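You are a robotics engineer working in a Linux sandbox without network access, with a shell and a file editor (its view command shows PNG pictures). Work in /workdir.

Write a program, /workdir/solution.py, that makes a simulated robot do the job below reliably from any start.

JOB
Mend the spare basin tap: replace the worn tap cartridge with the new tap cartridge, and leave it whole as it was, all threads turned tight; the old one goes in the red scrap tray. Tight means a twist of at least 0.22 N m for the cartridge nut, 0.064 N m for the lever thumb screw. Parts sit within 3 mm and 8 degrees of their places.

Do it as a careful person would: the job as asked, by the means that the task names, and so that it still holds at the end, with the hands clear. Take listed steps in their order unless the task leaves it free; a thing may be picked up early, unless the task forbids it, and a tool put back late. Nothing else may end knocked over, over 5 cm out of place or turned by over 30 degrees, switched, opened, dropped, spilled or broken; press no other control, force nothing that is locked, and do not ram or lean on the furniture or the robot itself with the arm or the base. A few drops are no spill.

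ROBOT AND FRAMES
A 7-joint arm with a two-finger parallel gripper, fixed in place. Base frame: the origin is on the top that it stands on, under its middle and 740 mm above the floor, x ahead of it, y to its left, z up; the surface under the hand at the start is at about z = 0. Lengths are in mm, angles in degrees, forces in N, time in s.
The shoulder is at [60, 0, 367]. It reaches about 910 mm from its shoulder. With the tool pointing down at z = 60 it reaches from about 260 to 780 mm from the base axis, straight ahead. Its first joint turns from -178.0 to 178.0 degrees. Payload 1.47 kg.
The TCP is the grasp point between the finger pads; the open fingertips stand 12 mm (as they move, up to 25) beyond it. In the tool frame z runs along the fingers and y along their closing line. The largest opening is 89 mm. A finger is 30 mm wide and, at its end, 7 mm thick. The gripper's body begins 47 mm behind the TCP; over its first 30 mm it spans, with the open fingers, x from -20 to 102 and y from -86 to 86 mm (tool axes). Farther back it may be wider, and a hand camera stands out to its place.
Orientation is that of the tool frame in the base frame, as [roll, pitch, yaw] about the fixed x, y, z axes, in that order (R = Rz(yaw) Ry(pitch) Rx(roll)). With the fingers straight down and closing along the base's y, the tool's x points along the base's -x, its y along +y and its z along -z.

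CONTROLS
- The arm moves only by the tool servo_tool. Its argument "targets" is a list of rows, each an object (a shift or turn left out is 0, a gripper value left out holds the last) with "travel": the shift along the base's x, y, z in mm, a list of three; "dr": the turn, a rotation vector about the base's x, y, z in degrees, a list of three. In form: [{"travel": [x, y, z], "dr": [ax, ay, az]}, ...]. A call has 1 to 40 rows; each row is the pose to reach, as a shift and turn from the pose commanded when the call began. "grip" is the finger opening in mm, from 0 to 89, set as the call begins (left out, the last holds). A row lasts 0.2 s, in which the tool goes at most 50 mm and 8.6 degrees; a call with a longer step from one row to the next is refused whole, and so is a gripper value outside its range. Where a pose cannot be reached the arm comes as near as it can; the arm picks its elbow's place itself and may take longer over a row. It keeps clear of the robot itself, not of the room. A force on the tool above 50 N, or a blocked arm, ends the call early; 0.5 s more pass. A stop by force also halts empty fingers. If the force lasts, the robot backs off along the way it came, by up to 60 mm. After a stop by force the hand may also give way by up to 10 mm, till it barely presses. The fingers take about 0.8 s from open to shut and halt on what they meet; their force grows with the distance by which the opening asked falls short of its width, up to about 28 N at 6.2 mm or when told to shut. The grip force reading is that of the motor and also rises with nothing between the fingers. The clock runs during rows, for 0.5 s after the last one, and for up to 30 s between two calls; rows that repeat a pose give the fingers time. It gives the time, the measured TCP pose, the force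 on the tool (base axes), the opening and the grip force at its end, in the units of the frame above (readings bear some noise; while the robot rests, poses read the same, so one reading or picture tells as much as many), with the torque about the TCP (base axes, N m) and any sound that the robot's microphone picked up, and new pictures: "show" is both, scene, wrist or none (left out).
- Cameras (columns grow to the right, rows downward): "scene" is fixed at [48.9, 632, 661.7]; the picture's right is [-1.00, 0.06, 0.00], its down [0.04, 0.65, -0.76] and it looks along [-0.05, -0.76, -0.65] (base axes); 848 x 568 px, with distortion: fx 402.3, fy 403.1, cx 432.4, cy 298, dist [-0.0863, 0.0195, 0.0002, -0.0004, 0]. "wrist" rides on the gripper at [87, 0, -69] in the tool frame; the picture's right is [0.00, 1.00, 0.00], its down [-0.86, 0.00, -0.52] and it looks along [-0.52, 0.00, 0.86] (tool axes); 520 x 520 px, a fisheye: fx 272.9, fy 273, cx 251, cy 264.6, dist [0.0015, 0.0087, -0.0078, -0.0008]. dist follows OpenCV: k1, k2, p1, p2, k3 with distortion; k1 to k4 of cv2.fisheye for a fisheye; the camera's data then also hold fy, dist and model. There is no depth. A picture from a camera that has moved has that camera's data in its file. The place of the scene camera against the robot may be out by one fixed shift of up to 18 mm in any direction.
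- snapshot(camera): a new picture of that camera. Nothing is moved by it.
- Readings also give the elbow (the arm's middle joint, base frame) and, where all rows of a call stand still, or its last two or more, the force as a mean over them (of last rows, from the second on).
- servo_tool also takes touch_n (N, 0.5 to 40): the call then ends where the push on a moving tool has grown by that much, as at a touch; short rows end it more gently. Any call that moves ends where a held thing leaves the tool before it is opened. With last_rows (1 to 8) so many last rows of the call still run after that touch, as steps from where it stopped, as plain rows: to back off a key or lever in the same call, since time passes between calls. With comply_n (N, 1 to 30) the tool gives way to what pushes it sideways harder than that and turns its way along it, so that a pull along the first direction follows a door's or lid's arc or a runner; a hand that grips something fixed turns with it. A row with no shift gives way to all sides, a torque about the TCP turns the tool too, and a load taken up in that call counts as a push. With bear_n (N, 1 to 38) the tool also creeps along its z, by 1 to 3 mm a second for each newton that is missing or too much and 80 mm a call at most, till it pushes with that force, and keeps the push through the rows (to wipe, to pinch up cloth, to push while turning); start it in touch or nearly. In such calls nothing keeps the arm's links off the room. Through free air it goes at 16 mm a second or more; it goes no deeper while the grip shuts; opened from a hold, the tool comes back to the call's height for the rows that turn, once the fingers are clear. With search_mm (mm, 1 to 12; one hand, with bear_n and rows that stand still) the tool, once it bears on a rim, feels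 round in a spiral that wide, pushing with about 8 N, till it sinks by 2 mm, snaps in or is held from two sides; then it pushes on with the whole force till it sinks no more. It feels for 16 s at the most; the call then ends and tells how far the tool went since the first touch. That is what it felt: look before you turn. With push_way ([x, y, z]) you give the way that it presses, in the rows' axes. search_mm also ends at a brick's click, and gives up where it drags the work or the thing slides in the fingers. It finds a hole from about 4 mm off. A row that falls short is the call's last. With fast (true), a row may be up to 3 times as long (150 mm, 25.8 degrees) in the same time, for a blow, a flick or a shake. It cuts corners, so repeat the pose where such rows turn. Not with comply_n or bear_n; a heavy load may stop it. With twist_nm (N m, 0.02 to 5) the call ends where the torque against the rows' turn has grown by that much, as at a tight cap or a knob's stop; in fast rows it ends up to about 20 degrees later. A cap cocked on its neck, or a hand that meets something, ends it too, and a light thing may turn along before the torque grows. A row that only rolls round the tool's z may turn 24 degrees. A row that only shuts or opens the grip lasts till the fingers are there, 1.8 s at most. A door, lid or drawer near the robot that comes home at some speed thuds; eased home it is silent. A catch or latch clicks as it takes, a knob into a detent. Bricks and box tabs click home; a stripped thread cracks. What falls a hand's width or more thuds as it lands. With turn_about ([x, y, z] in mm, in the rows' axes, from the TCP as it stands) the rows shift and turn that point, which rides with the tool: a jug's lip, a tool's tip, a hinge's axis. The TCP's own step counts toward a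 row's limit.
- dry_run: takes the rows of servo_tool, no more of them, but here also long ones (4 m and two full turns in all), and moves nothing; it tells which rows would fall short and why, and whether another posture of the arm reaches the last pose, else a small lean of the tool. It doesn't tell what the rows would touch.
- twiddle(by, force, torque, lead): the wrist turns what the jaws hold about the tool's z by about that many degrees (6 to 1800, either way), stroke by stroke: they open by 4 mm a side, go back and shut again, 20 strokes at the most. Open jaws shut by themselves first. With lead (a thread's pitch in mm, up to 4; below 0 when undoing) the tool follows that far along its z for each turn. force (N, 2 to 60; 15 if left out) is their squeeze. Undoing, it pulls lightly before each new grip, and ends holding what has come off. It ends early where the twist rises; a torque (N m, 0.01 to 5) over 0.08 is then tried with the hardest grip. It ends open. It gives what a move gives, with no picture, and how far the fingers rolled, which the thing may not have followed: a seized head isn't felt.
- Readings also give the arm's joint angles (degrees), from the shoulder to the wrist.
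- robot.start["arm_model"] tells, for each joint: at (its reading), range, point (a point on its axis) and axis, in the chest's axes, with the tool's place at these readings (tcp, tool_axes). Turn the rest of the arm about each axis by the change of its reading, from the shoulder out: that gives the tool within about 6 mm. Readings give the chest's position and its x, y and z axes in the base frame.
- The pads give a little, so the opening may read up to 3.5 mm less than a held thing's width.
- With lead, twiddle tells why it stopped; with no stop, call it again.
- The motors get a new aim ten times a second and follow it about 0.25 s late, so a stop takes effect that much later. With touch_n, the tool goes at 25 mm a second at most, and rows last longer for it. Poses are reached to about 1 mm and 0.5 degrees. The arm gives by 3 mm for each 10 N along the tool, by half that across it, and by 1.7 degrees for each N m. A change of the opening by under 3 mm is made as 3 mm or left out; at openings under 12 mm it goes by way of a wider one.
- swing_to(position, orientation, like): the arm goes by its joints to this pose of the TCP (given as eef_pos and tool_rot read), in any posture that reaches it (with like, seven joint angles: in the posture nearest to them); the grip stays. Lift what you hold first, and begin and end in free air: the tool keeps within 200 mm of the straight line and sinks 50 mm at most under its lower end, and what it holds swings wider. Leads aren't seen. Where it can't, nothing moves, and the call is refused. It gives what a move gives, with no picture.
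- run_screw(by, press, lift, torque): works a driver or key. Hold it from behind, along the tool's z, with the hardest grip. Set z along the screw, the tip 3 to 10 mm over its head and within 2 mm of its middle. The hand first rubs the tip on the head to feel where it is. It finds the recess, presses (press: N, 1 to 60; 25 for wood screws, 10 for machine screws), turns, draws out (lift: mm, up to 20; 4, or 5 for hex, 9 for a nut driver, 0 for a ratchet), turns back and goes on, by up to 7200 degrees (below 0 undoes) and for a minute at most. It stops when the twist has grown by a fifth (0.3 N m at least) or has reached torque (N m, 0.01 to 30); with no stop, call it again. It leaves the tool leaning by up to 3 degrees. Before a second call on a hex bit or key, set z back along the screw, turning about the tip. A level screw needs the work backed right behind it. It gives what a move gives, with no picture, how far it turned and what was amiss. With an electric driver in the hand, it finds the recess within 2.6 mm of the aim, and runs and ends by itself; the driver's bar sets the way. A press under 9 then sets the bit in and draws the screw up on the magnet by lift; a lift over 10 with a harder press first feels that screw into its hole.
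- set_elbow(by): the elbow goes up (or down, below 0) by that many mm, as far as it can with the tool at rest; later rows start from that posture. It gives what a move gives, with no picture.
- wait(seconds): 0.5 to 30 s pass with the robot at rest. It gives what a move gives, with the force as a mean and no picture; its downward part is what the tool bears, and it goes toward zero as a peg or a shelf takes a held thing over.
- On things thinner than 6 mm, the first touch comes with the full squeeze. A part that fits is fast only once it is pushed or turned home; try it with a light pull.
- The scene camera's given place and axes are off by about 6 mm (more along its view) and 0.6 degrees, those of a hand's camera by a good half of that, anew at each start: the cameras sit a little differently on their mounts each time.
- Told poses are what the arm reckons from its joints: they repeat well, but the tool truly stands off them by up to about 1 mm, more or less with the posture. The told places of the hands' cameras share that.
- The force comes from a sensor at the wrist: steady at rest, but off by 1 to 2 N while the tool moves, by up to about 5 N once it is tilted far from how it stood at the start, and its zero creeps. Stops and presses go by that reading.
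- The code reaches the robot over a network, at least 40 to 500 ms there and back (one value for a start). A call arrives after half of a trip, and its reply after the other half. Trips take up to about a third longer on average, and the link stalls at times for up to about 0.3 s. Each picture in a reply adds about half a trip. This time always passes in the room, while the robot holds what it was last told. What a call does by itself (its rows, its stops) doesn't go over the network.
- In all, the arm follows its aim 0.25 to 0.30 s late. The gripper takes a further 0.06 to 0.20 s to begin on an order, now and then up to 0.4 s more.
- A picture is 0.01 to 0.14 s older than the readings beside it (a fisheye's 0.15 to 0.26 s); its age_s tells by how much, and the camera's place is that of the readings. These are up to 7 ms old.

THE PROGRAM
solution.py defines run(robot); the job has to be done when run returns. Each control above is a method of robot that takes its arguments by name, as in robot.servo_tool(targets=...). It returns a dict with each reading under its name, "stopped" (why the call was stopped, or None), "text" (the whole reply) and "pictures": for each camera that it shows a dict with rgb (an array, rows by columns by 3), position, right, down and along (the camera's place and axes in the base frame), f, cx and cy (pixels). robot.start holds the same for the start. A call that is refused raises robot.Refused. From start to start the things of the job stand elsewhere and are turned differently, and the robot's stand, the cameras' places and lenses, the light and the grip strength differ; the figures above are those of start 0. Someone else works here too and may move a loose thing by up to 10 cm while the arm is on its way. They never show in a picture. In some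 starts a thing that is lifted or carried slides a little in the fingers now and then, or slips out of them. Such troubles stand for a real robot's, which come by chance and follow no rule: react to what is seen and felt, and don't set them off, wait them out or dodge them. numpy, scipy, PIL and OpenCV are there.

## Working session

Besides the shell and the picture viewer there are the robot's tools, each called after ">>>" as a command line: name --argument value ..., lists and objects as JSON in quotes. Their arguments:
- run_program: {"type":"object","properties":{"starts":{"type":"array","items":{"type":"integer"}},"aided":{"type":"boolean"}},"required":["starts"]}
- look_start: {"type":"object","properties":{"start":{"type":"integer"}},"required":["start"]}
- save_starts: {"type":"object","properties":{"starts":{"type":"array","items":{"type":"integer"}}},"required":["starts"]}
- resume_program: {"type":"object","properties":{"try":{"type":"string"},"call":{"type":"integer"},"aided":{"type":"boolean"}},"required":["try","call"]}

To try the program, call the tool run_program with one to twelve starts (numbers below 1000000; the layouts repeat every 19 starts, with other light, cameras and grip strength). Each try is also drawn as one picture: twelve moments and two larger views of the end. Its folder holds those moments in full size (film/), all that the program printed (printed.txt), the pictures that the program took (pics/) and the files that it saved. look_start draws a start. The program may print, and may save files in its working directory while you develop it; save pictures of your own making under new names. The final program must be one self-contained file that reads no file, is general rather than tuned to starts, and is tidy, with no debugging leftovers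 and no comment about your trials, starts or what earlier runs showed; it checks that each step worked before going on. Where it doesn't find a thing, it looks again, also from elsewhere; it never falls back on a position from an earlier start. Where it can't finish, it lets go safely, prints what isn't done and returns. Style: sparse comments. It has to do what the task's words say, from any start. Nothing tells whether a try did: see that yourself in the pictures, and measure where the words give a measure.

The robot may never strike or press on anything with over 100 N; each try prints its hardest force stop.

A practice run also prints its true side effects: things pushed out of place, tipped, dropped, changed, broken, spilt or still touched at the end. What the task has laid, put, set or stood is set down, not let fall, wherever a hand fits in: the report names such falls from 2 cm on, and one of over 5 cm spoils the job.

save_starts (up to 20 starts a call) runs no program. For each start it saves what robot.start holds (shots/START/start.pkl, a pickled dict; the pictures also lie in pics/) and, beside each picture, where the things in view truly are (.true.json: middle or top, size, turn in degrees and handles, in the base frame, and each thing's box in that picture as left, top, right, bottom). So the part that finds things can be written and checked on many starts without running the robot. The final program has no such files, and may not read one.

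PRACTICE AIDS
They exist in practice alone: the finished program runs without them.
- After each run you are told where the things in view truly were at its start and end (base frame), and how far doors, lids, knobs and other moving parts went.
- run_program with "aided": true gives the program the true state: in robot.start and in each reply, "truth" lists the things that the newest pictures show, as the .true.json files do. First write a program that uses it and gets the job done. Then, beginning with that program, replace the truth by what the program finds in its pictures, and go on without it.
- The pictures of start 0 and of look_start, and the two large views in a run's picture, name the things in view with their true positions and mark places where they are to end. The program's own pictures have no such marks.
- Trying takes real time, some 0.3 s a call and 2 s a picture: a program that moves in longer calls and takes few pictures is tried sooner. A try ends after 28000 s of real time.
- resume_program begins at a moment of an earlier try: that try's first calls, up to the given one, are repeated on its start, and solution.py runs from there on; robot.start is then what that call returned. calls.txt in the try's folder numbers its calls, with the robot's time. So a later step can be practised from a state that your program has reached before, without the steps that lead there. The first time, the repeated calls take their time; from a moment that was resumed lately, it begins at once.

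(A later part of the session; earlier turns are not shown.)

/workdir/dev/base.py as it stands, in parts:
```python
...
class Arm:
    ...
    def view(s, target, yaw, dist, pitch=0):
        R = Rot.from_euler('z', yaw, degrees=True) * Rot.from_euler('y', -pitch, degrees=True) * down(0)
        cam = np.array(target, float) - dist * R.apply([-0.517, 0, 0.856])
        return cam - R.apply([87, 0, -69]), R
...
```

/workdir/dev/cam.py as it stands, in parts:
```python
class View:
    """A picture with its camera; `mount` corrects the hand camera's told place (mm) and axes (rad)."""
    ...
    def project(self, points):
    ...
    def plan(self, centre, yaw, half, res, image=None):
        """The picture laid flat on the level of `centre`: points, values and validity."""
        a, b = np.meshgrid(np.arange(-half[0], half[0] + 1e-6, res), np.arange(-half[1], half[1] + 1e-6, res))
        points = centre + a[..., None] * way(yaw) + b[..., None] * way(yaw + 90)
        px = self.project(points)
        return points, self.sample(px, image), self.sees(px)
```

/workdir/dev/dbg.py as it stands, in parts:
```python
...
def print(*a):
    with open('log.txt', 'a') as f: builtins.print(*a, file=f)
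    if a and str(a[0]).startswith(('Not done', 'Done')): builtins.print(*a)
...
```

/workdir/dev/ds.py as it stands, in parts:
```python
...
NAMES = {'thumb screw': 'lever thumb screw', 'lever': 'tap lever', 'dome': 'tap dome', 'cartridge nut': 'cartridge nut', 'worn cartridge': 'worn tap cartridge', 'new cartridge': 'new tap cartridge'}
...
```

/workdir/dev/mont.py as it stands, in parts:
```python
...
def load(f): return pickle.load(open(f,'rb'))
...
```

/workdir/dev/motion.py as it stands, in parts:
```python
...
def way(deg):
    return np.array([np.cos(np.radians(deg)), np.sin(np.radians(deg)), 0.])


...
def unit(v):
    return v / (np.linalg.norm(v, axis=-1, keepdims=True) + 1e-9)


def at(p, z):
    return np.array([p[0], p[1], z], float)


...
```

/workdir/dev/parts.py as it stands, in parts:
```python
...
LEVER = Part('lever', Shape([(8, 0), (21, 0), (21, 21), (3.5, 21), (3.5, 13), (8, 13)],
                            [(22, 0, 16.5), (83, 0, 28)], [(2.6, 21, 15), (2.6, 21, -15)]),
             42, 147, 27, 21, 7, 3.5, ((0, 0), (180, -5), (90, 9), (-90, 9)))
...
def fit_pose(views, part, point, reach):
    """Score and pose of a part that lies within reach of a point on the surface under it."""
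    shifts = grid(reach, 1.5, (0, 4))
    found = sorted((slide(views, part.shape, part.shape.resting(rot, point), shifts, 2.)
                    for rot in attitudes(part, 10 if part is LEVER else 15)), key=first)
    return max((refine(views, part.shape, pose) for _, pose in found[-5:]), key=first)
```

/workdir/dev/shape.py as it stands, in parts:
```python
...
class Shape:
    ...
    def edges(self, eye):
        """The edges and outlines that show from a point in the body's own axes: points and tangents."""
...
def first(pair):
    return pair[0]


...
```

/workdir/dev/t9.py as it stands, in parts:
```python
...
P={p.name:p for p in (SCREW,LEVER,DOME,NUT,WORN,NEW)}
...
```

```bash
cd /workdir; cat >> dev/parts.py <<'E'


def busy_spots(view, centre, yaw, half, size):
    """Places on a level where the picture has edges in all directions, the busiest first."""
    res = 1.5
    points, log, ok = view.plan(centre, yaw, half, res)
    gx, gy = cv2.Sobel(log, cv2.CV_32F, 1, 0), cv2.Sobel(log, cv2.CV_32F, 0, 1)
    damp = cv2.erode(np.uint8(ok), np.ones((5, 5))) / ((gx * gx + gy * gy).sum(-1) + 0.5)
    xx, xy, yy = (cv2.GaussianBlur((a * b).sum(-1) * damp, (0, 0), 0.4 * size / res) for a, b in ((gx, gx), (gx, gy), (gy, gy)))
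    busy = xx + yy - np.hypot(xx - yy, 2 * xy)
    peaks = (busy == cv2.dilate(busy, np.ones((15, 15)))) & (busy > 0.03)
    return points[peaks][np.argsort(-busy[peaks])]
E
cat > dev/t10.py <<'E'
import sys; sys.path.insert(0,'/workdir/dev')
from t9 import *
from ds import NAMES
for i,c in enumerate(C):
    if c['kind']!='board' or not c['close']: continue
    D=[pickle.load(open(f,'rb')) for f in c['survey']]; V=[View(d['pic'],d['mount']) for d in D]
    t=c['truth']; part=P[c['part']]; st=D[0]['state']; ctr=np.array(t['centre'],float)
    T={}
    for d in D: T.update(d['truth'])
    known=[(at(st['axis'],z),28) for z in range(30,180,12)]+[(at(st['axis']+r*way(st['front']),80),15) for r in range(30,110,12)]
    for n,u in T.items():
        if n in NAMES.values() and n!=NAMES[part.name] and u['centre'][2]<100: known.append((np.array(u['centre'],float),max(u['size'])/2))
    out=[]
    for v in V:
        s=busy_spots(v,at(st['board'],12+part.shape.middle[2]),st['board_front']-90,(460,195),2*part.shape.section[:,0].max())
        K=np.array([k[0] for k in known]); R=np.array([k[1] for k in known])
        d=np.linalg.norm(np.cross(unit(s-v.origin)[:,None],K-v.origin),axis=-1)
        s=s[(d>R).all(1)]
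        e=np.linalg.norm((s-ctr)[:,:2],axis=1); 
        ok=np.where(e<(45 if part is LEVER else 25))[0]
        out.append(f'{ok[0]}/{len(s)} e{e[ok[0]]:.0f}' if len(ok) else f'-/{len(s)}')
    print(i,part.name[:6],t['tilt'],out)
E
python3 dev/t10.py | sort -k2,2 -s
```

```text
4 cartri 180 ['0/30 e3', '0/21 e4', '0/19 e8']
11 cartri 180 ['0/21 e4', '0/15 e6', '0/12 e4']
19 cartri 180 ['-/26', '0/17 e6', '0/21 e2']
31 cartri 0 ['0/22 e2', '0/16 e5', '0/15 e7']
38 cartri 180 ['0/21 e2', '0/14 e1', '0/9 e10']
46 cartri 0 ['0/18 e4', '0/18 e7', '-/9']
55 cartri 180 ['0/19 e19', '0/20 e8', '-/10']
66 cartri 0 ['0/19 e7', '0/11 e2', '0/8 e19']
73 cartri 0 ['0/12 e12', '0/12 e7', '0/10 e5']
3 dome 90 ['0/23 e13', '0/19 e10', '1/16 e14']
10 dome 180 ['-/21', '0/12 e15', '-/9']
17 dome 180 ['0/26 e7', '0/15 e1', '0/16 e15']
29 dome 90 ['-/18', '-/13', '-/11']
36 dome 91 ['-/19', '0/11 e4', '-/8']
45 dome 90 ['-/16', '0/16 e20', '-/11']
62 dome 0 ['0/18 e8', '-/12', '0/10 e2']
65 dome 0 ['1/16 e12', '0/10 e4', '0/9 e4']
72 dome 180 ['2/12 e9', '3/14 e18', '4/9 e9']
2 lever 0 ['0/29 e39', '-/20', '-/18']
9 lever 175 ['0/24 e37', '0/14 e38', '-/11']
15 lever 175 ['3/29 e26', '-/21', '0/22 e27']
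27 lever 90 ['2/24 e20', '0/15 e9', '0/14 e27']
35 lever 177 ['0/23 e39', '0/15 e41', '0/12 e21']
44 lever 177 ['4/18 e35', '9/21 e38', '0/12 e23']
61 lever 171 ['1/20 e33', '9/12 e36', '0/10 e27']
64 lever 0 ['-/16', '-/11', '-/8']
7 new ca 0 ['4/54 e4', '0/33 e14', '4/33 e1']
22 new ca 0 ['0/50 e9', '-/44', '1/51 e6']
41 new ca 90 ['12/38 e11', '14/30 e3', '4/17 e16']
49 new ca 90 ['7/45 e24', '13/44 e11', '-/23']
76 new ca 90 ['6/20 e9', '7/27 e15', '6/14 e11']
1 thumb  30 ['2/44 e13', '-/37', '0/34 e10']
8 thumb  180 ['6/35 e6', '5/30 e1', '0/24 e6']
13 thumb  30 ['0/94 e11', '-/69', '0/86 e11']
23 thumb  90 ['3/28 e2', '0/24 e6', '-/17']
26 thumb  90 ['1/34 e10', '6/28 e8', '-/24']
34 thumb  30 ['-/32', '0/32 e9', '-/16']
43 thumb  30 ['0/66 e6', '-/49', '0/49 e6']
51 thumb  90 ['-/30', '0/36 e19', '10/13 e25']
59 thumb  180 ['0/29 e9', '9/25 e4', '-/17']
63 thumb  30 ['0/27 e14', '0/25 e9', '0/19 e11']
69 thumb  90 ['0/25 e1', '5/27 e5', '2/14 e11']
6 worn c 90 ['-/46', '-/32', '-/29']
12 worn c 0 ['1/35 e9', '0/20 e5', '-/21']
21 worn c 90 ['-/58', '-/45', '-/55']
32 worn c 90 ['0/36 e10', '0/28 e12', '0/24 e21']
40 worn c 76 ['-/34', '0/26 e18', '-/17']
48 worn c 90 ['-/51', '0/45 e23', '-/20']
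56 worn c 81 ['-/26', '0/30 e18', '-/14']
68 worn c 0 ['0/25 e16', '0/21 e21', '-/15']
75 worn c 90 ['-/19', '0/24 e9', '-/12']
```

```bash
cd /workdir; cat > dev/t11.py <<'E'
import sys; sys.path.insert(0,'/workdir/dev')
from t9 import *
from ds import NAMES
def count(V,part,pose):
    n=0
    for v in V:
        p,t=part.shape.edges(pose.rot.inv().apply(v.origin-pose.place)); p=pose.place+pose.rot.apply(p)
        w=np.linalg.norm(v.project(p+pose.rot.apply(t))-v.project(p),axis=1); n+=w.sum()/w.max()
    return n/len(V)
for i,c in enumerate(C):
    if c['kind']!='board' or not c['close'] or i%2!=int(sys.argv[1]): continue
    D=[pickle.load(open(f,'rb')) for f in c['close']]; V=[View(d['pic'],d['mount']) for d in D]
    t=c['truth']; part=P[c['part']]; st=D[0]['state']; ctr=np.array(t['centre'],float)
    T={}
    for f in c['survey']+c['close']: T.update(pickle.load(open(f,'rb'))['truth'])
    known=[(at(st['axis'],z),28) for z in range(30,180,12)]+[(at(st['axis']+r*way(st['front']),80),15) for r in range(30,110,12)]
    v=V[0]
    s=busy_spots(v,at(st['board'],12+part.shape.middle[2]),st['board_front']-90,(460,195),2*part.shape.section[:,0].max())
    K=np.array([k[0] for k in known]); R=np.array([k[1] for k in known])
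    d=np.linalg.norm(np.cross(unit(s-v.origin)[:,None],K-v.origin),axis=-1)
    s=s[(d>R).all(1)&(np.linalg.norm((s-ctr)[:,:2],axis=1)<130)][:5]
    out=[]
    for p in s:
        sc,pose=fit_pose(V,part,at(p,12),15)
        m=pose.place+pose.rot.apply(part.shape.middle+((31.5,0,4.5) if part is LEVER else 0))
        n=min((u for u in T if 'centre' in T[u]),key=lambda u:np.linalg.norm(m-T[u]['centre'])); e=np.linalg.norm(m-T[n]['centre'])
        who='TRUE' if n==NAMES[part.name] and e<9 else (n.split()[-1][:5] if e<35 else '')
        out.append(f'{who}:{sc:.0f}/{sc/count(V,part,pose):.2f}')
    print(part.name[:6],i,t['tilt'],' '.join(out),flush=True)
E
python3 dev/t11.py 0 > /tmp/o0 & python3 dev/t11.py 1 > /tmp/o1; wait; cat /tmp/o0 /tmp/o1 | sort
```

```text
cartri 11 180 TRUE:51/0.43 lever:33/0.41 :13/0.21 :10/0.14 :-3/-0.04
cartri 19 180 TRUE:45/0.40 :4/0.06 :5/0.08
cartri 31 0 lever:8/0.13 TRUE:41/0.53 :6/0.08 :13/0.20 :7/0.09
cartri 38 180 TRUE:53/0.45 :9/0.14 :9/0.13 :8/0.12
cartri 4 180 TRUE:54/0.46 screw:7/0.10 :5/0.07 dome:9/0.13 :6/0.09
cartri 46 0 dome:14/0.22 TRUE:40/0.50 :8/0.12 dome:9/0.13 :8/0.12
cartri 55 180 TRUE:53/0.45 :14/0.20 cartr:3/0.05 :11/0.15 :10/0.14
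cartri 66 0 TRUE:39/0.49 screw:10/0.15 cartr:5/0.08 :1/0.02 screw:6/0.09
cartri 73 0 TRUE:43/0.54 :4/0.05 :7/0.11 :6/0.10 cartr:3/0.05
dome 10 180 :5/0.06 TRUE:36/0.27 tray:8/0.08 :-6/-0.06 :-9/-0.08
dome 17 180 TRUE:44/0.32 lever:31/0.21 :9/0.09 :9/0.10 :-1/-0.01
dome 29 90 
dome 3 90 TRUE:18/0.18 screw:11/0.08 :15/0.15 :8/0.08
dome 36 91 :13/0.13 dome:8/0.08
dome 45 90 TRUE:10/0.10 TRUE:10/0.11 :11/0.12
dome 62 0 TRUE:46/0.28 :12/0.12
dome 65 0 TRUE:48/0.30 :12/0.12 screw:2/0.02 lever:10/0.06 cartr:-5/-0.05
dome 72 180 TRUE:43/0.26
lever 15 175 TRUE:40/0.33 :22/0.22 :9/0.10 lever:1/0.02 :-5/-0.05
lever 2 0 screw:7/0.08 :9/0.10 :10/0.11 :14/0.16 :15/0.17
lever 27 90 :15/0.16 :8/0.09 TRUE:14/0.14
lever 35 177 :10/0.11 TRUE:37/0.30
lever 44 177 TRUE:36/0.30 :17/0.17 screw:11/0.12 :13/0.13
lever 61 171 TRUE:45/0.38 lever:7/0.08 lever:7/0.07 :4/0.04
lever 64 0 TRUE:41/0.34 :5/0.05 :10/0.09 :13/0.15 tray:15/0.16
lever 9 175 :13/0.15 cartr:12/0.13 :8/0.09 :9/0.09
new ca 22 0 cartr:14/0.22 cartr:5/0.08 TRUE:18/0.35 cartr:9/0.14 :1/0.02
new ca 41 90 nut:11/0.18 nut:11/0.17 :4/0.06 :6/0.09 lever:1/0.02
new ca 49 90 nut:5/0.07 nut:5/0.08 :2/0.04 :4/0.06 TRUE:21/0.33
new ca 7 0 nut:8/0.13 nut:11/0.17 TRUE:20/0.38 nut:10/0.17 screw:0/0.00
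new ca 76 90 cartr:8/0.13 nut:8/0.13 cartr:9/0.14 :0/0.01 TRUE:23/0.36
thumb  1 30 cartr:5/0.18 TRUE:9/0.30 TRUE:13/0.43 :5/0.15 :3/0.09
thumb  13 30 TRUE:14/0.48 :-0/-0.01 :0/0.01 :-3/-0.12 :-0/-0.01
thumb  23 90 cartr:4/0.14 TRUE:12/0.35 :5/0.14 :2/0.05 :3/0.07
thumb  26 90 TRUE:12/0.36 :1/0.03 :2/0.08 :1/0.03 :3/0.11
thumb  34 30 cartr:4/0.12 :4/0.15 TRUE:13/0.44 :4/0.14 :5/0.16
thumb  43 30 TRUE:14/0.47 :4/0.11 :-0/-0.00 :-0/-0.01 :3/0.08
thumb  51 90 cartr:4/0.14 TRUE:12/0.36 :4/0.11 :4/0.14 :2/0.05
thumb  59 180 TRUE:15/0.34 cartr:3/0.11 :3/0.11 :3/0.11 :1/0.02
thumb  63 30 TRUE:12/0.40 :4/0.13 :3/0.10 cartr:4/0.14 cartr:4/0.15
thumb  69 90 TRUE:12/0.36 :4/0.15 :3/0.11 :1/0.03 :0/0.02
thumb  8 180 :4/0.15 :5/0.16 :4/0.15 :3/0.11 TRUE:15/0.34
worn c 12 0 cartr:4/0.07 :5/0.07 :3/0.04 TRUE:15/0.29 :6/0.09
worn c 21 90 cartr:3/0.05 cartr:5/0.08 TRUE:17/0.27 :1/0.02 :1/0.01
worn c 32 90 TRUE:16/0.25 nut:4/0.07 screw:-0/-0.00 :2/0.04 :4/0.06
worn c 40 76 TRUE:20/0.32 nut:8/0.13 nut:8/0.13 nut:9/0.15 nut:9/0.15
worn c 48 90 TRUE:19/0.30 cartr:19/0.34 :2/0.03 :4/0.07 :2/0.03
worn c 56 81 TRUE:16/0.24 :3/0.05
worn c 6 90 cartr:12/0.20 nut:9/0.14 cartr:19/0.36 lever:10/0.16 :4/0.07
worn c 68 0 cartr:4/0.07 :3/0.05 screw:5/0.08 screw:5/0.08 :-6/-0.10
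worn c 75 90 TRUE:16/0.26 nut:8/0.13 nut:8/0.13 nut:8/0.13 cartr:21/0.36
```

```bash
cd /workdir; python3 - <<'E'
s=open('/workdir/dev/parts.py').read()
s=s[:s.index('def busy_spots')]+'''def changed_spots(before, after, centre, yaw, half):
    """Places on a level where two pictures from one pose differ, each with how much."""
    res = 2.
    (points, old, ok), (_, new, also) = (view.plan(centre, yaw, half, res) for view in (before, after))
    old, new = (log - cv2.GaussianBlur(log, (0, 0), 16 / res) for log in (old, new))
    near = np.ones((3, 3))
    change = np.maximum(new - cv2.dilate(old, near), cv2.erode(old, near) - new).max(-1)
    change = cv2.GaussianBlur(np.clip(change - 0.05, 0, 0.3) * (ok & also), (0, 0), 10 / res)
    peaks = (change == cv2.dilate(change, np.ones((21, 21)))) & (change > 0.015)
    return points[peaks], change[peaks]
'''
open('/workdir/dev/parts.py','w').write(s)
E
cat > dev/t10.py <<'E'
import sys; sys.path.insert(0,'/workdir/dev')
from t9 import *
from ds import NAMES
prev=None
for i,c in enumerate(C):
    if len(c['survey'])<3: continue
    last,prev=prev,c
    if not last or last['dir']!=c['dir'] or not c['close']: continue
    D=[pickle.load(open(f,'rb')) for f in c['survey'][-3:]]; V=[View(d['pic'],d['mount']) for d in D]
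    B=[View(d['pic'],d['mount']) for d in (pickle.load(open(f,'rb')) for f in last['survey'][-3:])]
    t=c['truth']; part=P[c['part']]; st=D[0]['state']; ctr=np.array(t['centre'],float)
    known=[(at(st['axis'],z),28) for z in range(30,180,12)]+[(at(st['axis']+r*way(st['front']),170),15) for r in range(30,90,12)]
    out=[]
    for b,v in zip(B,V):
        s,w=changed_spots(b,v,at(st['board'],12+part.shape.middle[2]),st['board_front']-90,(460,195))
        K=np.array([k[0] for k in known]); R=np.array([k[1] for k in known])
        d=np.linalg.norm(np.cross(unit(s-v.origin)[:,None],K-v.origin),axis=-1)
        s,w=s[(d>R).all(1)],w[(d>R).all(1)]; o=np.argsort(-w); s,w=s[o],w[o]
        e=np.linalg.norm((s-ctr)[:,:2],axis=1); 
        ok=np.where(e<(45 if part is LEVER else 25))[0]
        out.append(f'{ok[0]}/{len(s)} e{e[ok[0]]:.0f} w{w[ok[0]]*100:.0f}' if len(ok) else f'-/{len(s)}')
    print(i,part.name[:6],t['tilt'],out)
E
python3 dev/t10.py | sort -k2,2 -s
```

```text
4 cartri 180 ['0/6 e21 w26', '0/5 e3 w25', '0/5 e22 w27']
11 cartri 180 ['0/1 e1 w27', '0/2 e6 w27', '0/1 e12 w26']
19 cartri 180 ['-/6', '1/2 e23 w24', '0/1 e11 w25']
31 cartri 0 ['0/2 e12 w25', '0/2 e2 w28', '-/0']
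38 cartri 180 ['0/6 e12 w25', '0/6 e4 w25', '0/6 e15 w24']
46 cartri 0 ['0/2 e12 w26', '0/1 e5 w27', '-/1']
55 cartri 180 ['0/1 e18 w27', '0/3 e9 w27', '-/1']
66 cartri 0 ['0/2 e11 w27', '0/3 e5 w27', '0/2 e18 w25']
73 cartri 0 ['0/1 e7 w25', '0/2 e5 w26', '0/1 e9 w27']
3 dome 90 ['0/3 e24 w19', '0/4 e18 w18', '2/4 e10 w13']
10 dome 180 ['0/2 e21 w24', '0/1 e12 w25', '-/1']
17 dome 180 ['0/1 e24 w21', '0/1 e12 w27', '0/2 e18 w23']
29 dome 90 ['-/0', '-/0', '-/0']
36 dome 91 ['0/2 e10 w22', '-/2', '-/3']
45 dome 90 ['-/2', '0/3 e13 w24', '0/1 e21 w26']
62 dome 0 ['0/1 e9 w24', '-/1', '0/1 e8 w25']
65 dome 0 ['0/2 e8 w17', '0/1 e8 w27', '0/1 e11 w20']
72 dome 180 ['0/1 e9 w12', '0/2 e10 w15', '0/1 e9 w17']
2 lever 0 ['0/5 e37 w28', '0/4 e35 w26', '0/4 e31 w28']
9 lever 175 ['1/2 e38 w25', '1/3 e34 w22', '-/2']
15 lever 175 ['0/3 e6 w23', '0/5 e36 w27', '1/5 e41 w14']
27 lever 90 ['0/3 e31 w15', '0/3 e14 w19', '0/3 e33 w13']
35 lever 177 ['0/4 e26 w22', '0/4 e36 w27', '0/1 e26 w14']
44 lever 177 ['0/5 e38 w21', '0/5 e20 w18', '2/3 e19 w12']
61 lever 171 ['0/2 e35 w23', '0/1 e5 w22', '-/1']
64 lever 0 ['0/4 e34 w19', '0/4 e25 w20', '0/1 e13 w25']
70 lever 178 ['-/1', '-/3', '-/0']
7 new ca 0 ['0/2 e12 w24', '0/2 e5 w20', '0/2 e15 w25']
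22 new ca 0 ['0/2 e12 w22', '-/1', '0/2 e4 w21']
41 new ca 90 ['0/5 e19 w27', '0/5 e18 w26', '0/3 e20 w26']
49 new ca 90 ['0/3 e19 w27', '0/2 e6 w26', '-/2']
76 new ca 90 ['0/3 e18 w18', '0/3 e18 w20', '-/1']
6 worn c 90 ['0/1 e15 w19', '0/1 e13 w18', '-/1']
12 worn c 0 ['0/2 e15 w22', '0/1 e5 w20', '-/1']
21 worn c 90 ['-/3', '-/2', '-/2']
32 worn c 90 ['0/1 e13 w20', '0/1 e15 w21', '-/0']
40 worn c 76 ['-/2', '0/2 e18 w22', '-/2']
48 worn c 90 ['0/4 e24 w18', '0/2 e19 w20', '-/2']
56 worn c 81 ['-/1', '0/1 e21 w18', '-/1']
68 worn c 0 ['0/1 e19 w20', '0/1 e8 w18', '-/1']
75 worn c 90 ['0/2 e16 w18', '0/2 e5 w19', '-/2']
```

```bash
cd /workdir; for s in 0 3 9; do grep -E "twiddle|explore_torque|SCREWED|TOP|pop|snap|click" runs/012_start$s/printed.txt | sed 's/<[a-z_]*//g; s/p\[[^]]*\] //; s/F\[[^]]*\] //' | cut -c1-210; echo; done
```

```text
#77 pull_off {'touch_n': 14} t125.8 r[-180.0, 0.2, 44.8] M[-0.03, 0.0, -0.01] op42.1/27.5 j7 -75.5  ['heard: pop']
#92 pull_off {'touch_n': 14} t147.6 r[-180.0, 0.1, 44.8] M[-0.07, 0.0, -0.01] op48.9/27.2 j7 -76.7  ['heard: pop']
TOP 0.09999999999999432
#211 screw_on twiddle{'by': 720, 'force': 20, 'lead': 1.5, 'torque': 0.3} t364.8 r[-179.6, 0.3, -134.9] M[-0.07, -0.03, -0.01] op62.9/0.2 j7 110.4  ['fingers rolled: 720.0', 'strokes: 5']
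#212 screw_on twiddle{'by': 720, 'force': 20, 'lead': 1.5, 'torque': 0.3} t402.2 r[-179.9, -0.2, -93.6] M[-0.07, -0.06, -0.01] op62.4/0.1 j7 77.4 the twist at the wrist rose to the torque asked for ['fingers ro
SCREWED cartridge nut 0.19999999999998863
#213 explore_torque  t403.2 r[-179.9, -0.2, -93.6] M[-0.05, -0.05, -0.01] op62.4/0.1 j7 77.4  
#214 grip {'grip': 0} t405.1 r[-180.0, -0.2, -93.6] M[-0.21, -0.66, -0.03] op40.8/27.3 j7 77.3  
#215 explore_torque  t406.1 r[180.0, -0.2, -93.8] M[-0.04, 0.25, 0.41] op41.3/27.9 j7 77.6  
#216 grip {'grip': 59} t407.4 r[180.0, -0.2, -94.4] M[-0.08, -0.04, 0.0] op59.7/0.0 j7 78.1  
TOP 0.0
TOP 1.4000000000000057
TOP 0.799999999999983
#289 screw_on twiddle{'by': 720, 'force': 20, 'lead': 1.0, 'torque': 0.09} t542.8 r[179.3, 0.4, -135.6] M[-0.07, -0.04, -0.01] op32.4/0.1 j7 121.6  ['fingers rolled: 720.0', 'strokes: 5']
#290 screw_on twiddle{'by': 720, 'force': 20, 'lead': 1.0, 'torque': 0.09} t566.9 r[-178.9, 1.1, -11.9] M[-0.1, -0.09, -0.01] op32.4/0.0 j7 6.8 the twist at the wrist rose to the torque asked for ['fingers roll
SCREWED thumb screw 0.9999999999999716
#291 explore_torque  t568.0 r[-179.7, -0.1, -11.9] M[-0.02, 0.0, 0.0] op32.4/0.1 j7 7.8  
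#292 grip {'grip': 0} t569.2 r[-179.8, -0.1, -11.9] M[-0.04, 0.0, -0.01] op21.6/27.9 j7 7.8  
#293 explore_torque  t570.3 r[-179.9, -0.1, -12.7] M[-0.01, -0.02, 0.01] op21.6/28.5 j7 8.6  
#294 explore_torque  t571.4 r[-179.9, -0.1, -13.8] M[0.01, -0.04, 0.01] op21.6/28.4 j7 9.6  
#295 explore_torque  t572.4 r[-179.9, -0.1, -14.7] M[-0.01, -0.02, 0.01] op21.6/28.3 j7 10.5  
#296 explore_torque  t573.5 r[-179.9, -0.1, -15.7] M[-0.07, -0.09, 0.01] op21.6/28.0 j7 11.4  
#297 explore_torque  t574.5 r[-179.9, -0.1, -16.7] M[-0.08, -0.13, 0.02] op21.6/27.2 j7 12.3  
#298 explore_torque  t575.6 r[-179.9, -0.1, -17.7] M[-0.05, -0.07, 0.02] op21.6/27.8 j7 13.3  
#299 explore_torque  t576.7 r[-179.9, -0.2, -18.6] M[-0.04, -0.09, 0.02] op21.6/28.1 j7 14.2  
#300 explore_torque  t577.7 r[-179.9, -0.2, -19.6] M[-0.13, -0.11, 0.01] op21.6/27.7 j7 15.1  
#301 grip {'grip': 40} t579.0 r[-179.9, -0.2, -19.6] M[-0.12, -0.1, -0.01] op40.5/0.1 j7 15.1  
TOP 0.4000000000000057

#82 pull_off {'touch_n': 14} t141.7 r[179.8, -0.2, 44.8] M[-0.05, -0.03, 0.0] op42.1/28.2 j7 -30.6  ['heard: pop']
#96 grip {'grip': 0} t162.5 r[179.9, 0.3, 44.7] M[-0.03, 0.03, 0.01] op48.8/28.1 j7 -29.7  ['heard: pop']
TOP 0.19999999999998863
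#210 screw_on twiddle{'by': 720, 'force': 20, 'lead': 1.5, 'torque': 0.3} t383.9 r[-179.9, 0.2, -136.0] M[-0.06, 0.04, 0.0] op61.2/0.2 j7 129.1  ['fingers rolled: 720.0', 'strokes: 5']
#211 screw_on twiddle{'by': 720, 'force': 20, 'lead': 1.5, 'torque': 0.3} t421.1 r[-179.9, 0.1, -98.4] M[-0.03, 0.02, 0.0] op61.6/0.2 j7 94.4 the twist at the wrist rose to the torque asked for ['fingers rolled
SCREWED cartridge nut 1.099999999999966
#212 explore_torque  t422.3 r[-179.9, 0.1, -98.4] M[-0.02, 0.03, 0.0] op61.6/0.1 j7 94.3  
#213 grip {'grip': 0} t424.4 r[-179.7, 0.1, -98.3] M[-0.13, -0.47, 0.0] op40.7/27.4 j7 94.3  
#214 explore_torque  t425.5 r[-179.6, 0.1, -98.4] M[-0.08, -0.05, 0.26] op40.7/27.7 j7 94.4  
#215 explore_torque  t426.6 r[-179.7, 0.1, -99.0] M[-0.07, -0.12, 0.52] op41.2/27.9 j7 94.9  
#216 grip {'grip': 59} t428.0 r[-179.7, 0.1, -100.1] M[-0.05, 0.04, 0.0] op59.1/0.0 j7 95.9  
TOP 0.29999999999998295
TOP 1.799999999999983
TOP 1.0
#286 screw_on twiddle{'by': 720, 'force': 20, 'lead': 1.0, 'torque': 0.09} t566.1 r[179.5, 0.0, -135.6] M[-0.05, 0.03, 0.0] op32.4/0.1 j7 130.2  ['fingers rolled: 720.0', 'strokes: 5']
#287 screw_on twiddle{'by': 720, 'force': 20, 'lead': 1.0, 'torque': 0.09} t590.6 r[-179.8, 0.5, -25.6] M[-0.04, 0.03, -0.01] op32.4/0.1 j7 28.3 the twist at the wrist rose to the torque asked for ['fingers rol
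SCREWED thumb screw 1.099999999999966
#288 explore_torque  t591.7 r[-179.7, 0.0, -25.6] M[-0.08, 0.0, -0.01] op32.4/0.1 j7 28.5  
#289 grip {'grip': 0} t593.0 r[-179.7, 0.0, -25.6] M[-0.06, 0.0, -0.01] op22.1/28.0 j7 28.5  
#290 explore_torque  t594.2 r[-179.7, 0.0, -26.4] M[-0.1, -0.01, 0.01] op22.1/27.5 j7 29.3  
#291 explore_torque  t595.3 r[-179.7, 0.0, -27.4] M[-0.06, 0.03, 0.01] op22.1/28.3 j7 30.2  
#292 explore_torque  t596.4 r[-179.7, 0.0, -28.4] M[-0.09, 0.04, 0.01] op22.1/28.0 j7 31.1  
#293 explore_torque  t597.6 r[-179.7, -0.1, -29.4] M[-0.07, 0.0, 0.02] op22.1/27.2 j7 32.0  
#294 explore_torque  t598.7 r[-179.7, -0.1, -30.4] M[-0.04, 0.01, 0.01] op22.1/28.2 j7 33.0  
#295 explore_torque  t599.8 r[-179.7, -0.1, -31.3] M[-0.06, -0.01, 0.02] op22.1/27.5 j7 33.9  
#296 explore_torque  t601.0 r[-179.7, -0.1, -32.3] M[-0.05, 0.0, 0.01] op22.1/27.8 j7 34.8  
#297 explore_torque  t602.1 r[-179.7, -0.1, -33.3] M[-0.08, 0.01, 0.01] op22.1/28.1 j7 35.7  
#298 grip {'grip': 40} t603.2 r[-179.7, -0.1, -33.3] M[-0.07, 0.02, 0.0] op39.6/0.1 j7 35.7  
TOP 0.5999999999999943

#78 pull_off {'touch_n': 14} t132.6 r[180.0, 0.0, 44.7] M[0.0, 0.04, -0.01] op42.0/28.0 j7 -41.4  ['heard: pop']
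#93 pull_off {'touch_n': 14} t154.1 r[180.0, -0.1, 44.8] M[0.05, 0.03, -0.02] op48.8/28.3 j7 -41.5  ['heard: pop']
TOP -inf
#199 screw_on twiddle{'by': 720, 'force': 20, 'lead': 1.5, 'torque': 0.3} t362.4 r[179.3, 0.6, -135.6] M[0.03, 0.06, -0.01] op62.4/0.2 j7 123.3  ['fingers rolled: 720.0', 'strokes: 5']
#200 screw_on twiddle{'by': 720, 'force': 20, 'lead': 1.5, 'torque': 0.3} t420.0 r[-179.2, 0.7, -13.9] M[0.01, 0.1, -0.01] op61.6/0.1 j7 11.1 the twist at the wrist rose to the torque asked for ['fingers rolled
SCREWED cartridge nut 7.499999999999972
#201 explore_torque  t421.0 r[-179.8, 0.1, -14.0] M[0.01, 0.09, -0.02] op61.6/0.0 j7 11.7  
#202 grip {'grip': 0} t422.8 r[-179.8, 0.1, -14.0] M[-0.17, 0.07, 0.1] op41.2/27.3 j7 11.7  
#203 explore_torque  t423.8 r[-179.8, 0.0, -14.4] M[0.09, 0.06, 0.36] op40.8/27.7 j7 12.1  
#204 explore_torque  t424.9 r[-179.8, 0.0, -15.2] M[-0.03, 0.08, 0.39] op40.8/27.8 j7 12.8  
#205 explore_torque  t425.9 r[-179.8, 0.0, -16.0] M[-0.15, 0.13, 0.53] op41.2/27.5 j7 13.5  
#206 grip {'grip': 59} t427.1 r[-179.8, 0.0, -17.0] M[-0.02, 0.07, -0.02] op59.6/0.1 j7 14.5  
TOP 0.29999999999998295
TOP 1.799999999999983
TOP 1.0999999999999943
#300 screw_on twiddle{'by': 720, 'force': 20, 'lead': 1.0, 'torque': 0.09} t590.1 r[179.5, -0.1, -135.0] M[0.03, 0.1, 0.0] op32.5/0.1 j7 122.8  ['fingers rolled: 720.0', 'strokes: 5']
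#301 screw_on twiddle{'by': 720, 'force': 20, 'lead': 1.0, 'torque': 0.09} t613.4 r[179.2, 0.2, -22.7] M[0.0, 0.14, 0.0] op32.5/0.0 j7 19.7 the twist at the wrist rose to the torque asked for ['fingers rolled: 
SCREWED thumb screw 1.9999999999999716
#302 explore_torque  t614.4 r[179.9, -0.1, -22.7] M[0.01, 0.15, 0.0] op32.5/0.1 j7 19.3  
#303 grip {'grip': 0} t615.7 r[179.9, -0.1, -22.7] M[0.02, 0.14, 0.0] op21.6/28.4 j7 19.3  
#304 explore_torque  t616.8 r[-180.0, -0.1, -23.9] M[0.0, 0.14, 0.0] op21.6/27.4 j7 20.4  
#305 explore_torque  t617.8 r[179.9, -0.1, -24.9] M[-0.04, 0.15, 0.0] op21.6/27.8 j7 21.3  
#306 explore_torque  t618.9 r[180.0, -0.1, -25.9] M[-0.01, 0.16, 0.01] op21.6/27.8 j7 22.2  
#307 explore_torque  t619.9 r[180.0, -0.1, -26.8] M[0.0, 0.15, 0.01] op21.6/28.4 j7 23.1  
#308 explore_torque  t621.0 r[-180.0, -0.1, -27.8] M[0.03, 0.15, 0.01] op21.6/28.1 j7 24.0  
#309 explore_torque  t622.0 r[-180.0, -0.1, -28.8] M[-0.01, 0.17, 0.01] op21.6/28.0 j7 24.9  
#310 explore_torque  t623.0 r[179.9, -0.1, -29.7] M[-0.05, 0.18, 0.01] op21.6/28.0 j7 25.8  
#311 explore_torque  t624.1 r[179.9, -0.1, -30.9] M[0.02, 0.15, 0.02] op21.6/27.9 j7 26.8  
#312 grip {'grip': 40} t625.3 r[179.9, -0.1, -30.9] M[0.02, 0.16, -0.01] op40.4/0.1 j7 26.8  
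TOP 0.6999999999999886
```

```bash
cd /workdir; for s in 0 2 3 5 7 10; do grep -E "explore_torque" runs/013_start$s/log.txt | sed 's/.*r\[[^,]*,[^,]*, \([^]]*\)\].*M\[[^,]*,[^,]*, \([^]]*\)\].*/\1:\2/' | tr '\n' ' '; echo; done; ls runs/012_start0 | tr '\n' ' '; python3 - <<'E'
import pickle
d=pickle.load(open('/workdir/runs/012_start0/v002.pkl','rb')); print(d.keys(), d['truth'].keys())
s=pickle.load(open('/workdir/shots/0/start.pkl','rb')); print([k for k in s]); print(s['text'][:600])
E
```

```text
-133.3:-0.01 -133.3:0.0 -134.1:0.08 -135.0:0.09 -136.0:0.08 -136.9:0.08 -138.0:0.11 -138.1:0.0 
-68.8:0.0 -68.8:0.02 -69.6:0.12 -70.4:0.11 -71.6:0.05 -72.3:0.19 -72.8:0.01 
172.1:-0.01 172.1:-0.02 171.5:0.1 171.5:-0.01 
-74.7:0.02 -74.7:0.01 -75.5:0.14 -75.5:0.01 
173.6:-0.02 173.6:-0.03 172.8:0.09 172.8:-0.02 
-72.5:-0.01 -72.5:-0.01 -73.3:0.11 -73.3:0.0 
calls.txt film film.png pics printed.txt solution.py state158.pkl state171.pkl state196.pkl state205.pkl state210.pkl state220.pkl state229.pkl state242.pkl state251.pkl state274.pkl state283.pkl state288.pkl v002.pkl v005.pkl v008.pkl v010.pkl v012.pkl v014.pkl v016.pkl v033.pkl v070.pkl v073.pkl v085.pkl v088.pkl v100.pkl v103.pkl v140.pkl v143.pkl v151.pkl v159.pkl v162.pkl v164.pkl v166.pkl v174.pkl v200.pkl v208.pkl v224.pkl v232.pkl v246.pkl v254.pkl v278.pkl v286.pkl v308.pkl dict_keys(['pic', 'p', 'rot', 'truth', 'opening', 'mount', 'who', 'state']) dict_keys(['new tap cartridge', 'tap dome', 'tap lever', 'lever thumb screw', 'red scrap tray inside', 'spare basin tap', 'tap repair board', 'tap leaflet'])
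['stopped', 'text', 't', 'eef_pos', 'tool_rot', 'wrist_force', 'moment', 'opening', 'grasp_force', 'joint angles', 'elbow', 'chest position', 'chest axes', 'pictures', 'arm_model']
t: 0.0
eef_pos: [366.3, 137.4, 391.0]
tool_rot: [180.0, -0.1, -180.0]
wrist_force: [0.0, 0.0, 0.0]
moment: [0.0, 0.0, 0.0]
opening: 88.8
grasp_force: 0.0
joint angles: [63.3, -33.5, -30.7, 132.1, -16.7, 78.2, -139.4]
elbow: [28.1, -123.2, 636.1]
chest position: [0.0, 0.0, 367.1]
chest axes: [[1.0, 0.0004, 0.0], [-0.0004, 1.0, 0.0], [0.0, 0.0, 1.0]]
```

```bash
cd /workdir; python3 - <<'E'
import json,glob,numpy as np
names=set()
for s in range(19):
    T={}
    for f in glob.glob(f'shots/{s}/pics/*.true.json')+glob.glob(f'shots/{s}/*.true.json'):
        j=json.load(open(f)); j=j if isinstance(j,list) else j.get('things',j.get('truth'))
        T.update({t['name']:t for t in j})
    names|=set(T)
    b,l=T.get('tap repair board'),T.get('tap leaflet')
    if not(b and l): print(s,list(T)); continue
    f=np.radians(b['yaw']-90); F=np.array([np.cos(f),np.sin(f),0]); S=np.cross(F,[0,0,1])
    rel=lambda t:(np.round((np.array(t.get('centre',t.get('top')))-b['centre'])@F),np.round((np.array(t.get('centre',t.get('top')))-b['centre'])@S))
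    print(s,np.round(b['centre']),round(b['yaw']-90),'leaflet',*rel(l),l.get('size'),round(l['yaw']-b['yaw']),[(k[:3],*map(int,rel(T[k]))) for k in ('new tap cartridge','red scrap tray inside','tap dome') if k in T])
print(names)
E
```

```text
0 ['new tap cartridge', 'tap dome', 'tap lever', 'lever thumb screw', 'red scrap tray inside', 'red scrap tray']
1 ['new tap cartridge', 'tap dome', 'tap lever', 'lever thumb screw', 'red scrap tray inside', 'tap leaflet']
2 ['new tap cartridge', 'tap dome', 'tap lever', 'lever thumb screw', 'red scrap tray inside']
3 ['new tap cartridge', 'tap dome', 'tap lever', 'lever thumb screw', 'red scrap tray inside', 'tap leaflet']
4 [580.  57.   6.] 45 leaflet -278.0 26.0 [420.0, 193.0, 265.0] 0 [('new', -87, -71), ('red', -51, -320), ('tap', -16, 0)]
5 ['new tap cartridge', 'tap dome', 'tap lever', 'lever thumb screw', 'red scrap tray inside', 'red scrap tray']
6 ['new tap cartridge', 'tap dome', 'tap lever', 'lever thumb screw', 'red scrap tray inside', 'tap leaflet']
7 ['new tap cartridge', 'tap dome', 'tap lever', 'lever thumb screw', 'red scrap tray inside', 'spare basin tap', 'red scrap tray', 'tap leaflet']
8 [520. 500.   6.] 90 leaflet -365.0 -49.0 [420.0, 193.0, 265.0] -8 [('new', 65, -245), ('red', -50, -320), ('tap', -15, 0)]
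9 ['new tap cartridge', 'tap dome', 'tap lever', 'lever thumb screw', 'red scrap tray inside', 'tap leaflet']
10 ['new tap cartridge', 'tap dome', 'tap lever', 'lever thumb screw', 'red scrap tray inside', 'red scrap tray', 'tap leaflet']
11 ['new tap cartridge', 'tap dome', 'tap lever', 'lever thumb screw', 'red scrap tray inside', 'red scrap tray']
12 ['new tap cartridge', 'tap dome', 'tap lever', 'lever thumb screw', 'red scrap tray inside', 'red scrap tray']
13 ['new tap cartridge', 'tap dome', 'tap lever', 'lever thumb screw', 'red scrap tray inside', 'red scrap tray']
14 ['new tap cartridge', 'tap dome', 'tap lever', 'lever thumb screw', 'red scrap tray inside', 'red scrap tray']
15 ['new tap cartridge', 'tap dome', 'tap lever', 'lever thumb screw', 'red scrap tray inside', 'tap leaflet']
16 ['new tap cartridge', 'tap dome', 'tap lever', 'lever thumb screw', 'red scrap tray inside', 'tap leaflet']
17 ['new tap cartridge', 'tap dome', 'tap lever', 'lever thumb screw', 'red scrap tray inside', 'tap leaflet']
18 ['new tap cartridge', 'tap dome', 'tap lever', 'lever thumb screw', 'red scrap tray inside', 'red scrap tray', 'tap leaflet', 'spare basin tap']
{'tap leaflet', 'red scrap tray', 'tap repair board', 'new tap cartridge', 'red scrap tray inside', 'spare basin tap', 'lever thumb screw', 'tap dome', 'tap lever'}
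```

```bash
cd /workdir; python3 - <<'E'
import pickle,glob,numpy as np
seen=set()
for d in sorted(glob.glob('runs/01[124]_start*')):
    s=int(d.split('start')[1])
    if s%19 in seen: continue
    T={}
    for f in sorted(glob.glob(d+'/v*.pkl'))[:6]: T.update(pickle.load(open(f,'rb'))['truth'])
    b,l=T.get('tap repair board'),T.get('tap leaflet')
    if not(b and l): print(s,list(T)); continue
    seen.add(s%19)
    f=np.radians(b['yaw']-90); F=np.array([np.cos(f),np.sin(f),0]); S=np.cross(F,[0,0,1])
    rel=lambda t:(np.round((np.array(t.get('centre',t.get('top')))-b['centre'])@F),np.round((np.array(t.get('centre',t.get('top')))-b['centre'])@S))
    print(s,b['centre'],round(b['yaw']-90),'leaflet',*rel(l),round(l['yaw']-b['yaw']),[(k[:3],*map(int,rel(T[k]))) for k in ('new tap cartridge','red scrap tray inside','tap dome') if k in T])
E
```

```text
1 [615.0, 92.0, 6.0] 45 leaflet -373.0 -1.0 12 [('new', -59, -127), ('red', 26, -268), ('tap', -14, 0)]
13 [651.0, 57.0, 6.0] 45 leaflet -334.0 -17.0 -9 [('new', 7, -168), ('red', -50, -320), ('tap', -16, 0)]
8 [520.0, 500.0, 6.0] 90 leaflet -365.0 -49.0 -8 [('new', 65, -245), ('red', -50, -320), ('tap', -15, 0)]
0 [651.0, -14.0, 6.0] 45 leaflet -296.0 -4.0 3 [('new', 21, -141), ('red', 54, -283), ('tap', -15, -1)]
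10 [615.0, 21.0, 6.0] 45 leaflet -340.0 -53.0 7 [('new', 125, -156), ('red', -50, -320), ('tap', -14, 0)]
11 [686.0, 21.0, 6.0] 45 leaflet -301.0 32.0 -6 [('new', -31, -205), ('red', -50, -320), ('tap', -15, -1)]
12 [520.0, 500.0, 6.0] -270 leaflet -334.0 -26.0 344 [('new', -26, -167), ('red', 30, -271), ('tap', -15, 0)]
14 [615.0, -49.0, 6.0] 45 leaflet -326.0 -2.0 3 [('new', 21, -120), ('red', -50, -320), ('tap', -15, 1)]
15 [544.0, 21.0, 6.0] 45 leaflet -333.0 69.0 -8 [('new', 28, -120), ('red', -49, -320), ('tap', -14, 0)]
2 ['new tap cartridge', 'tap dome', 'tap lever', 'lever thumb screw', 'red scrap tray inside', 'spare basin tap', 'tap repair board', 'red scrap tray']
3 [651.0, 57.0, 6.0] 45 leaflet -339.0 -45.0 -15 [('new', 20, -190), ('red', -50, -320), ('tap', -16, 0)]
5 [651.0, -14.0, 6.0] 45 leaflet -313.0 17.0 7 [('new', 11, -190), ('red', 52, -281), ('tap', -15, -1)]
6 [615.0, -49.0, 6.0] 45 leaflet -301.0 -50.0 5 [('new', -23, -205), ('red', -50, -320), ('tap', -15, 1)]
7 [580.0, 57.0, 6.0] 45 leaflet -371.0 -5.0 -3 [('new', -44, -218), ('red', -50, -320), ('tap', -16, 0)]
9 [721.0, -14.0, 6.0] 45 leaflet -333.0 -11.0 -16 [('new', -70, -142), ('red', 36, -284), ('tap', -15, 1)]
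21 ['new tap cartridge', 'tap dome', 'tap lever', 'lever thumb screw', 'red scrap tray inside', 'spare basin tap', 'tap repair board', 'red scrap tray']
23 [580.0, 57.0, 6.0] 45 leaflet -278.0 26.0 0 [('new', -87, -71), ('red', -50, -320), ('tap', -16, 0)]
35 [615.0, 92.0, 6.0] 45 leaflet -332.0 8.0 18 [('new', 136, -206), ('red', -49, -320), ('tap', -15, 1)]
36 [651.0, -14.0, 6.0] 45 leaflet -351.0 -4.0 -16 [('new', 24, -205), ('red', -50, -320), ('tap', -15, -1)]
37 [520.0, 500.0, 6.0] 90 leaflet -321.0 -38.0 -3 [('new', -10, -137), ('red', -50, -320), ('tap', -15, 0)]
```

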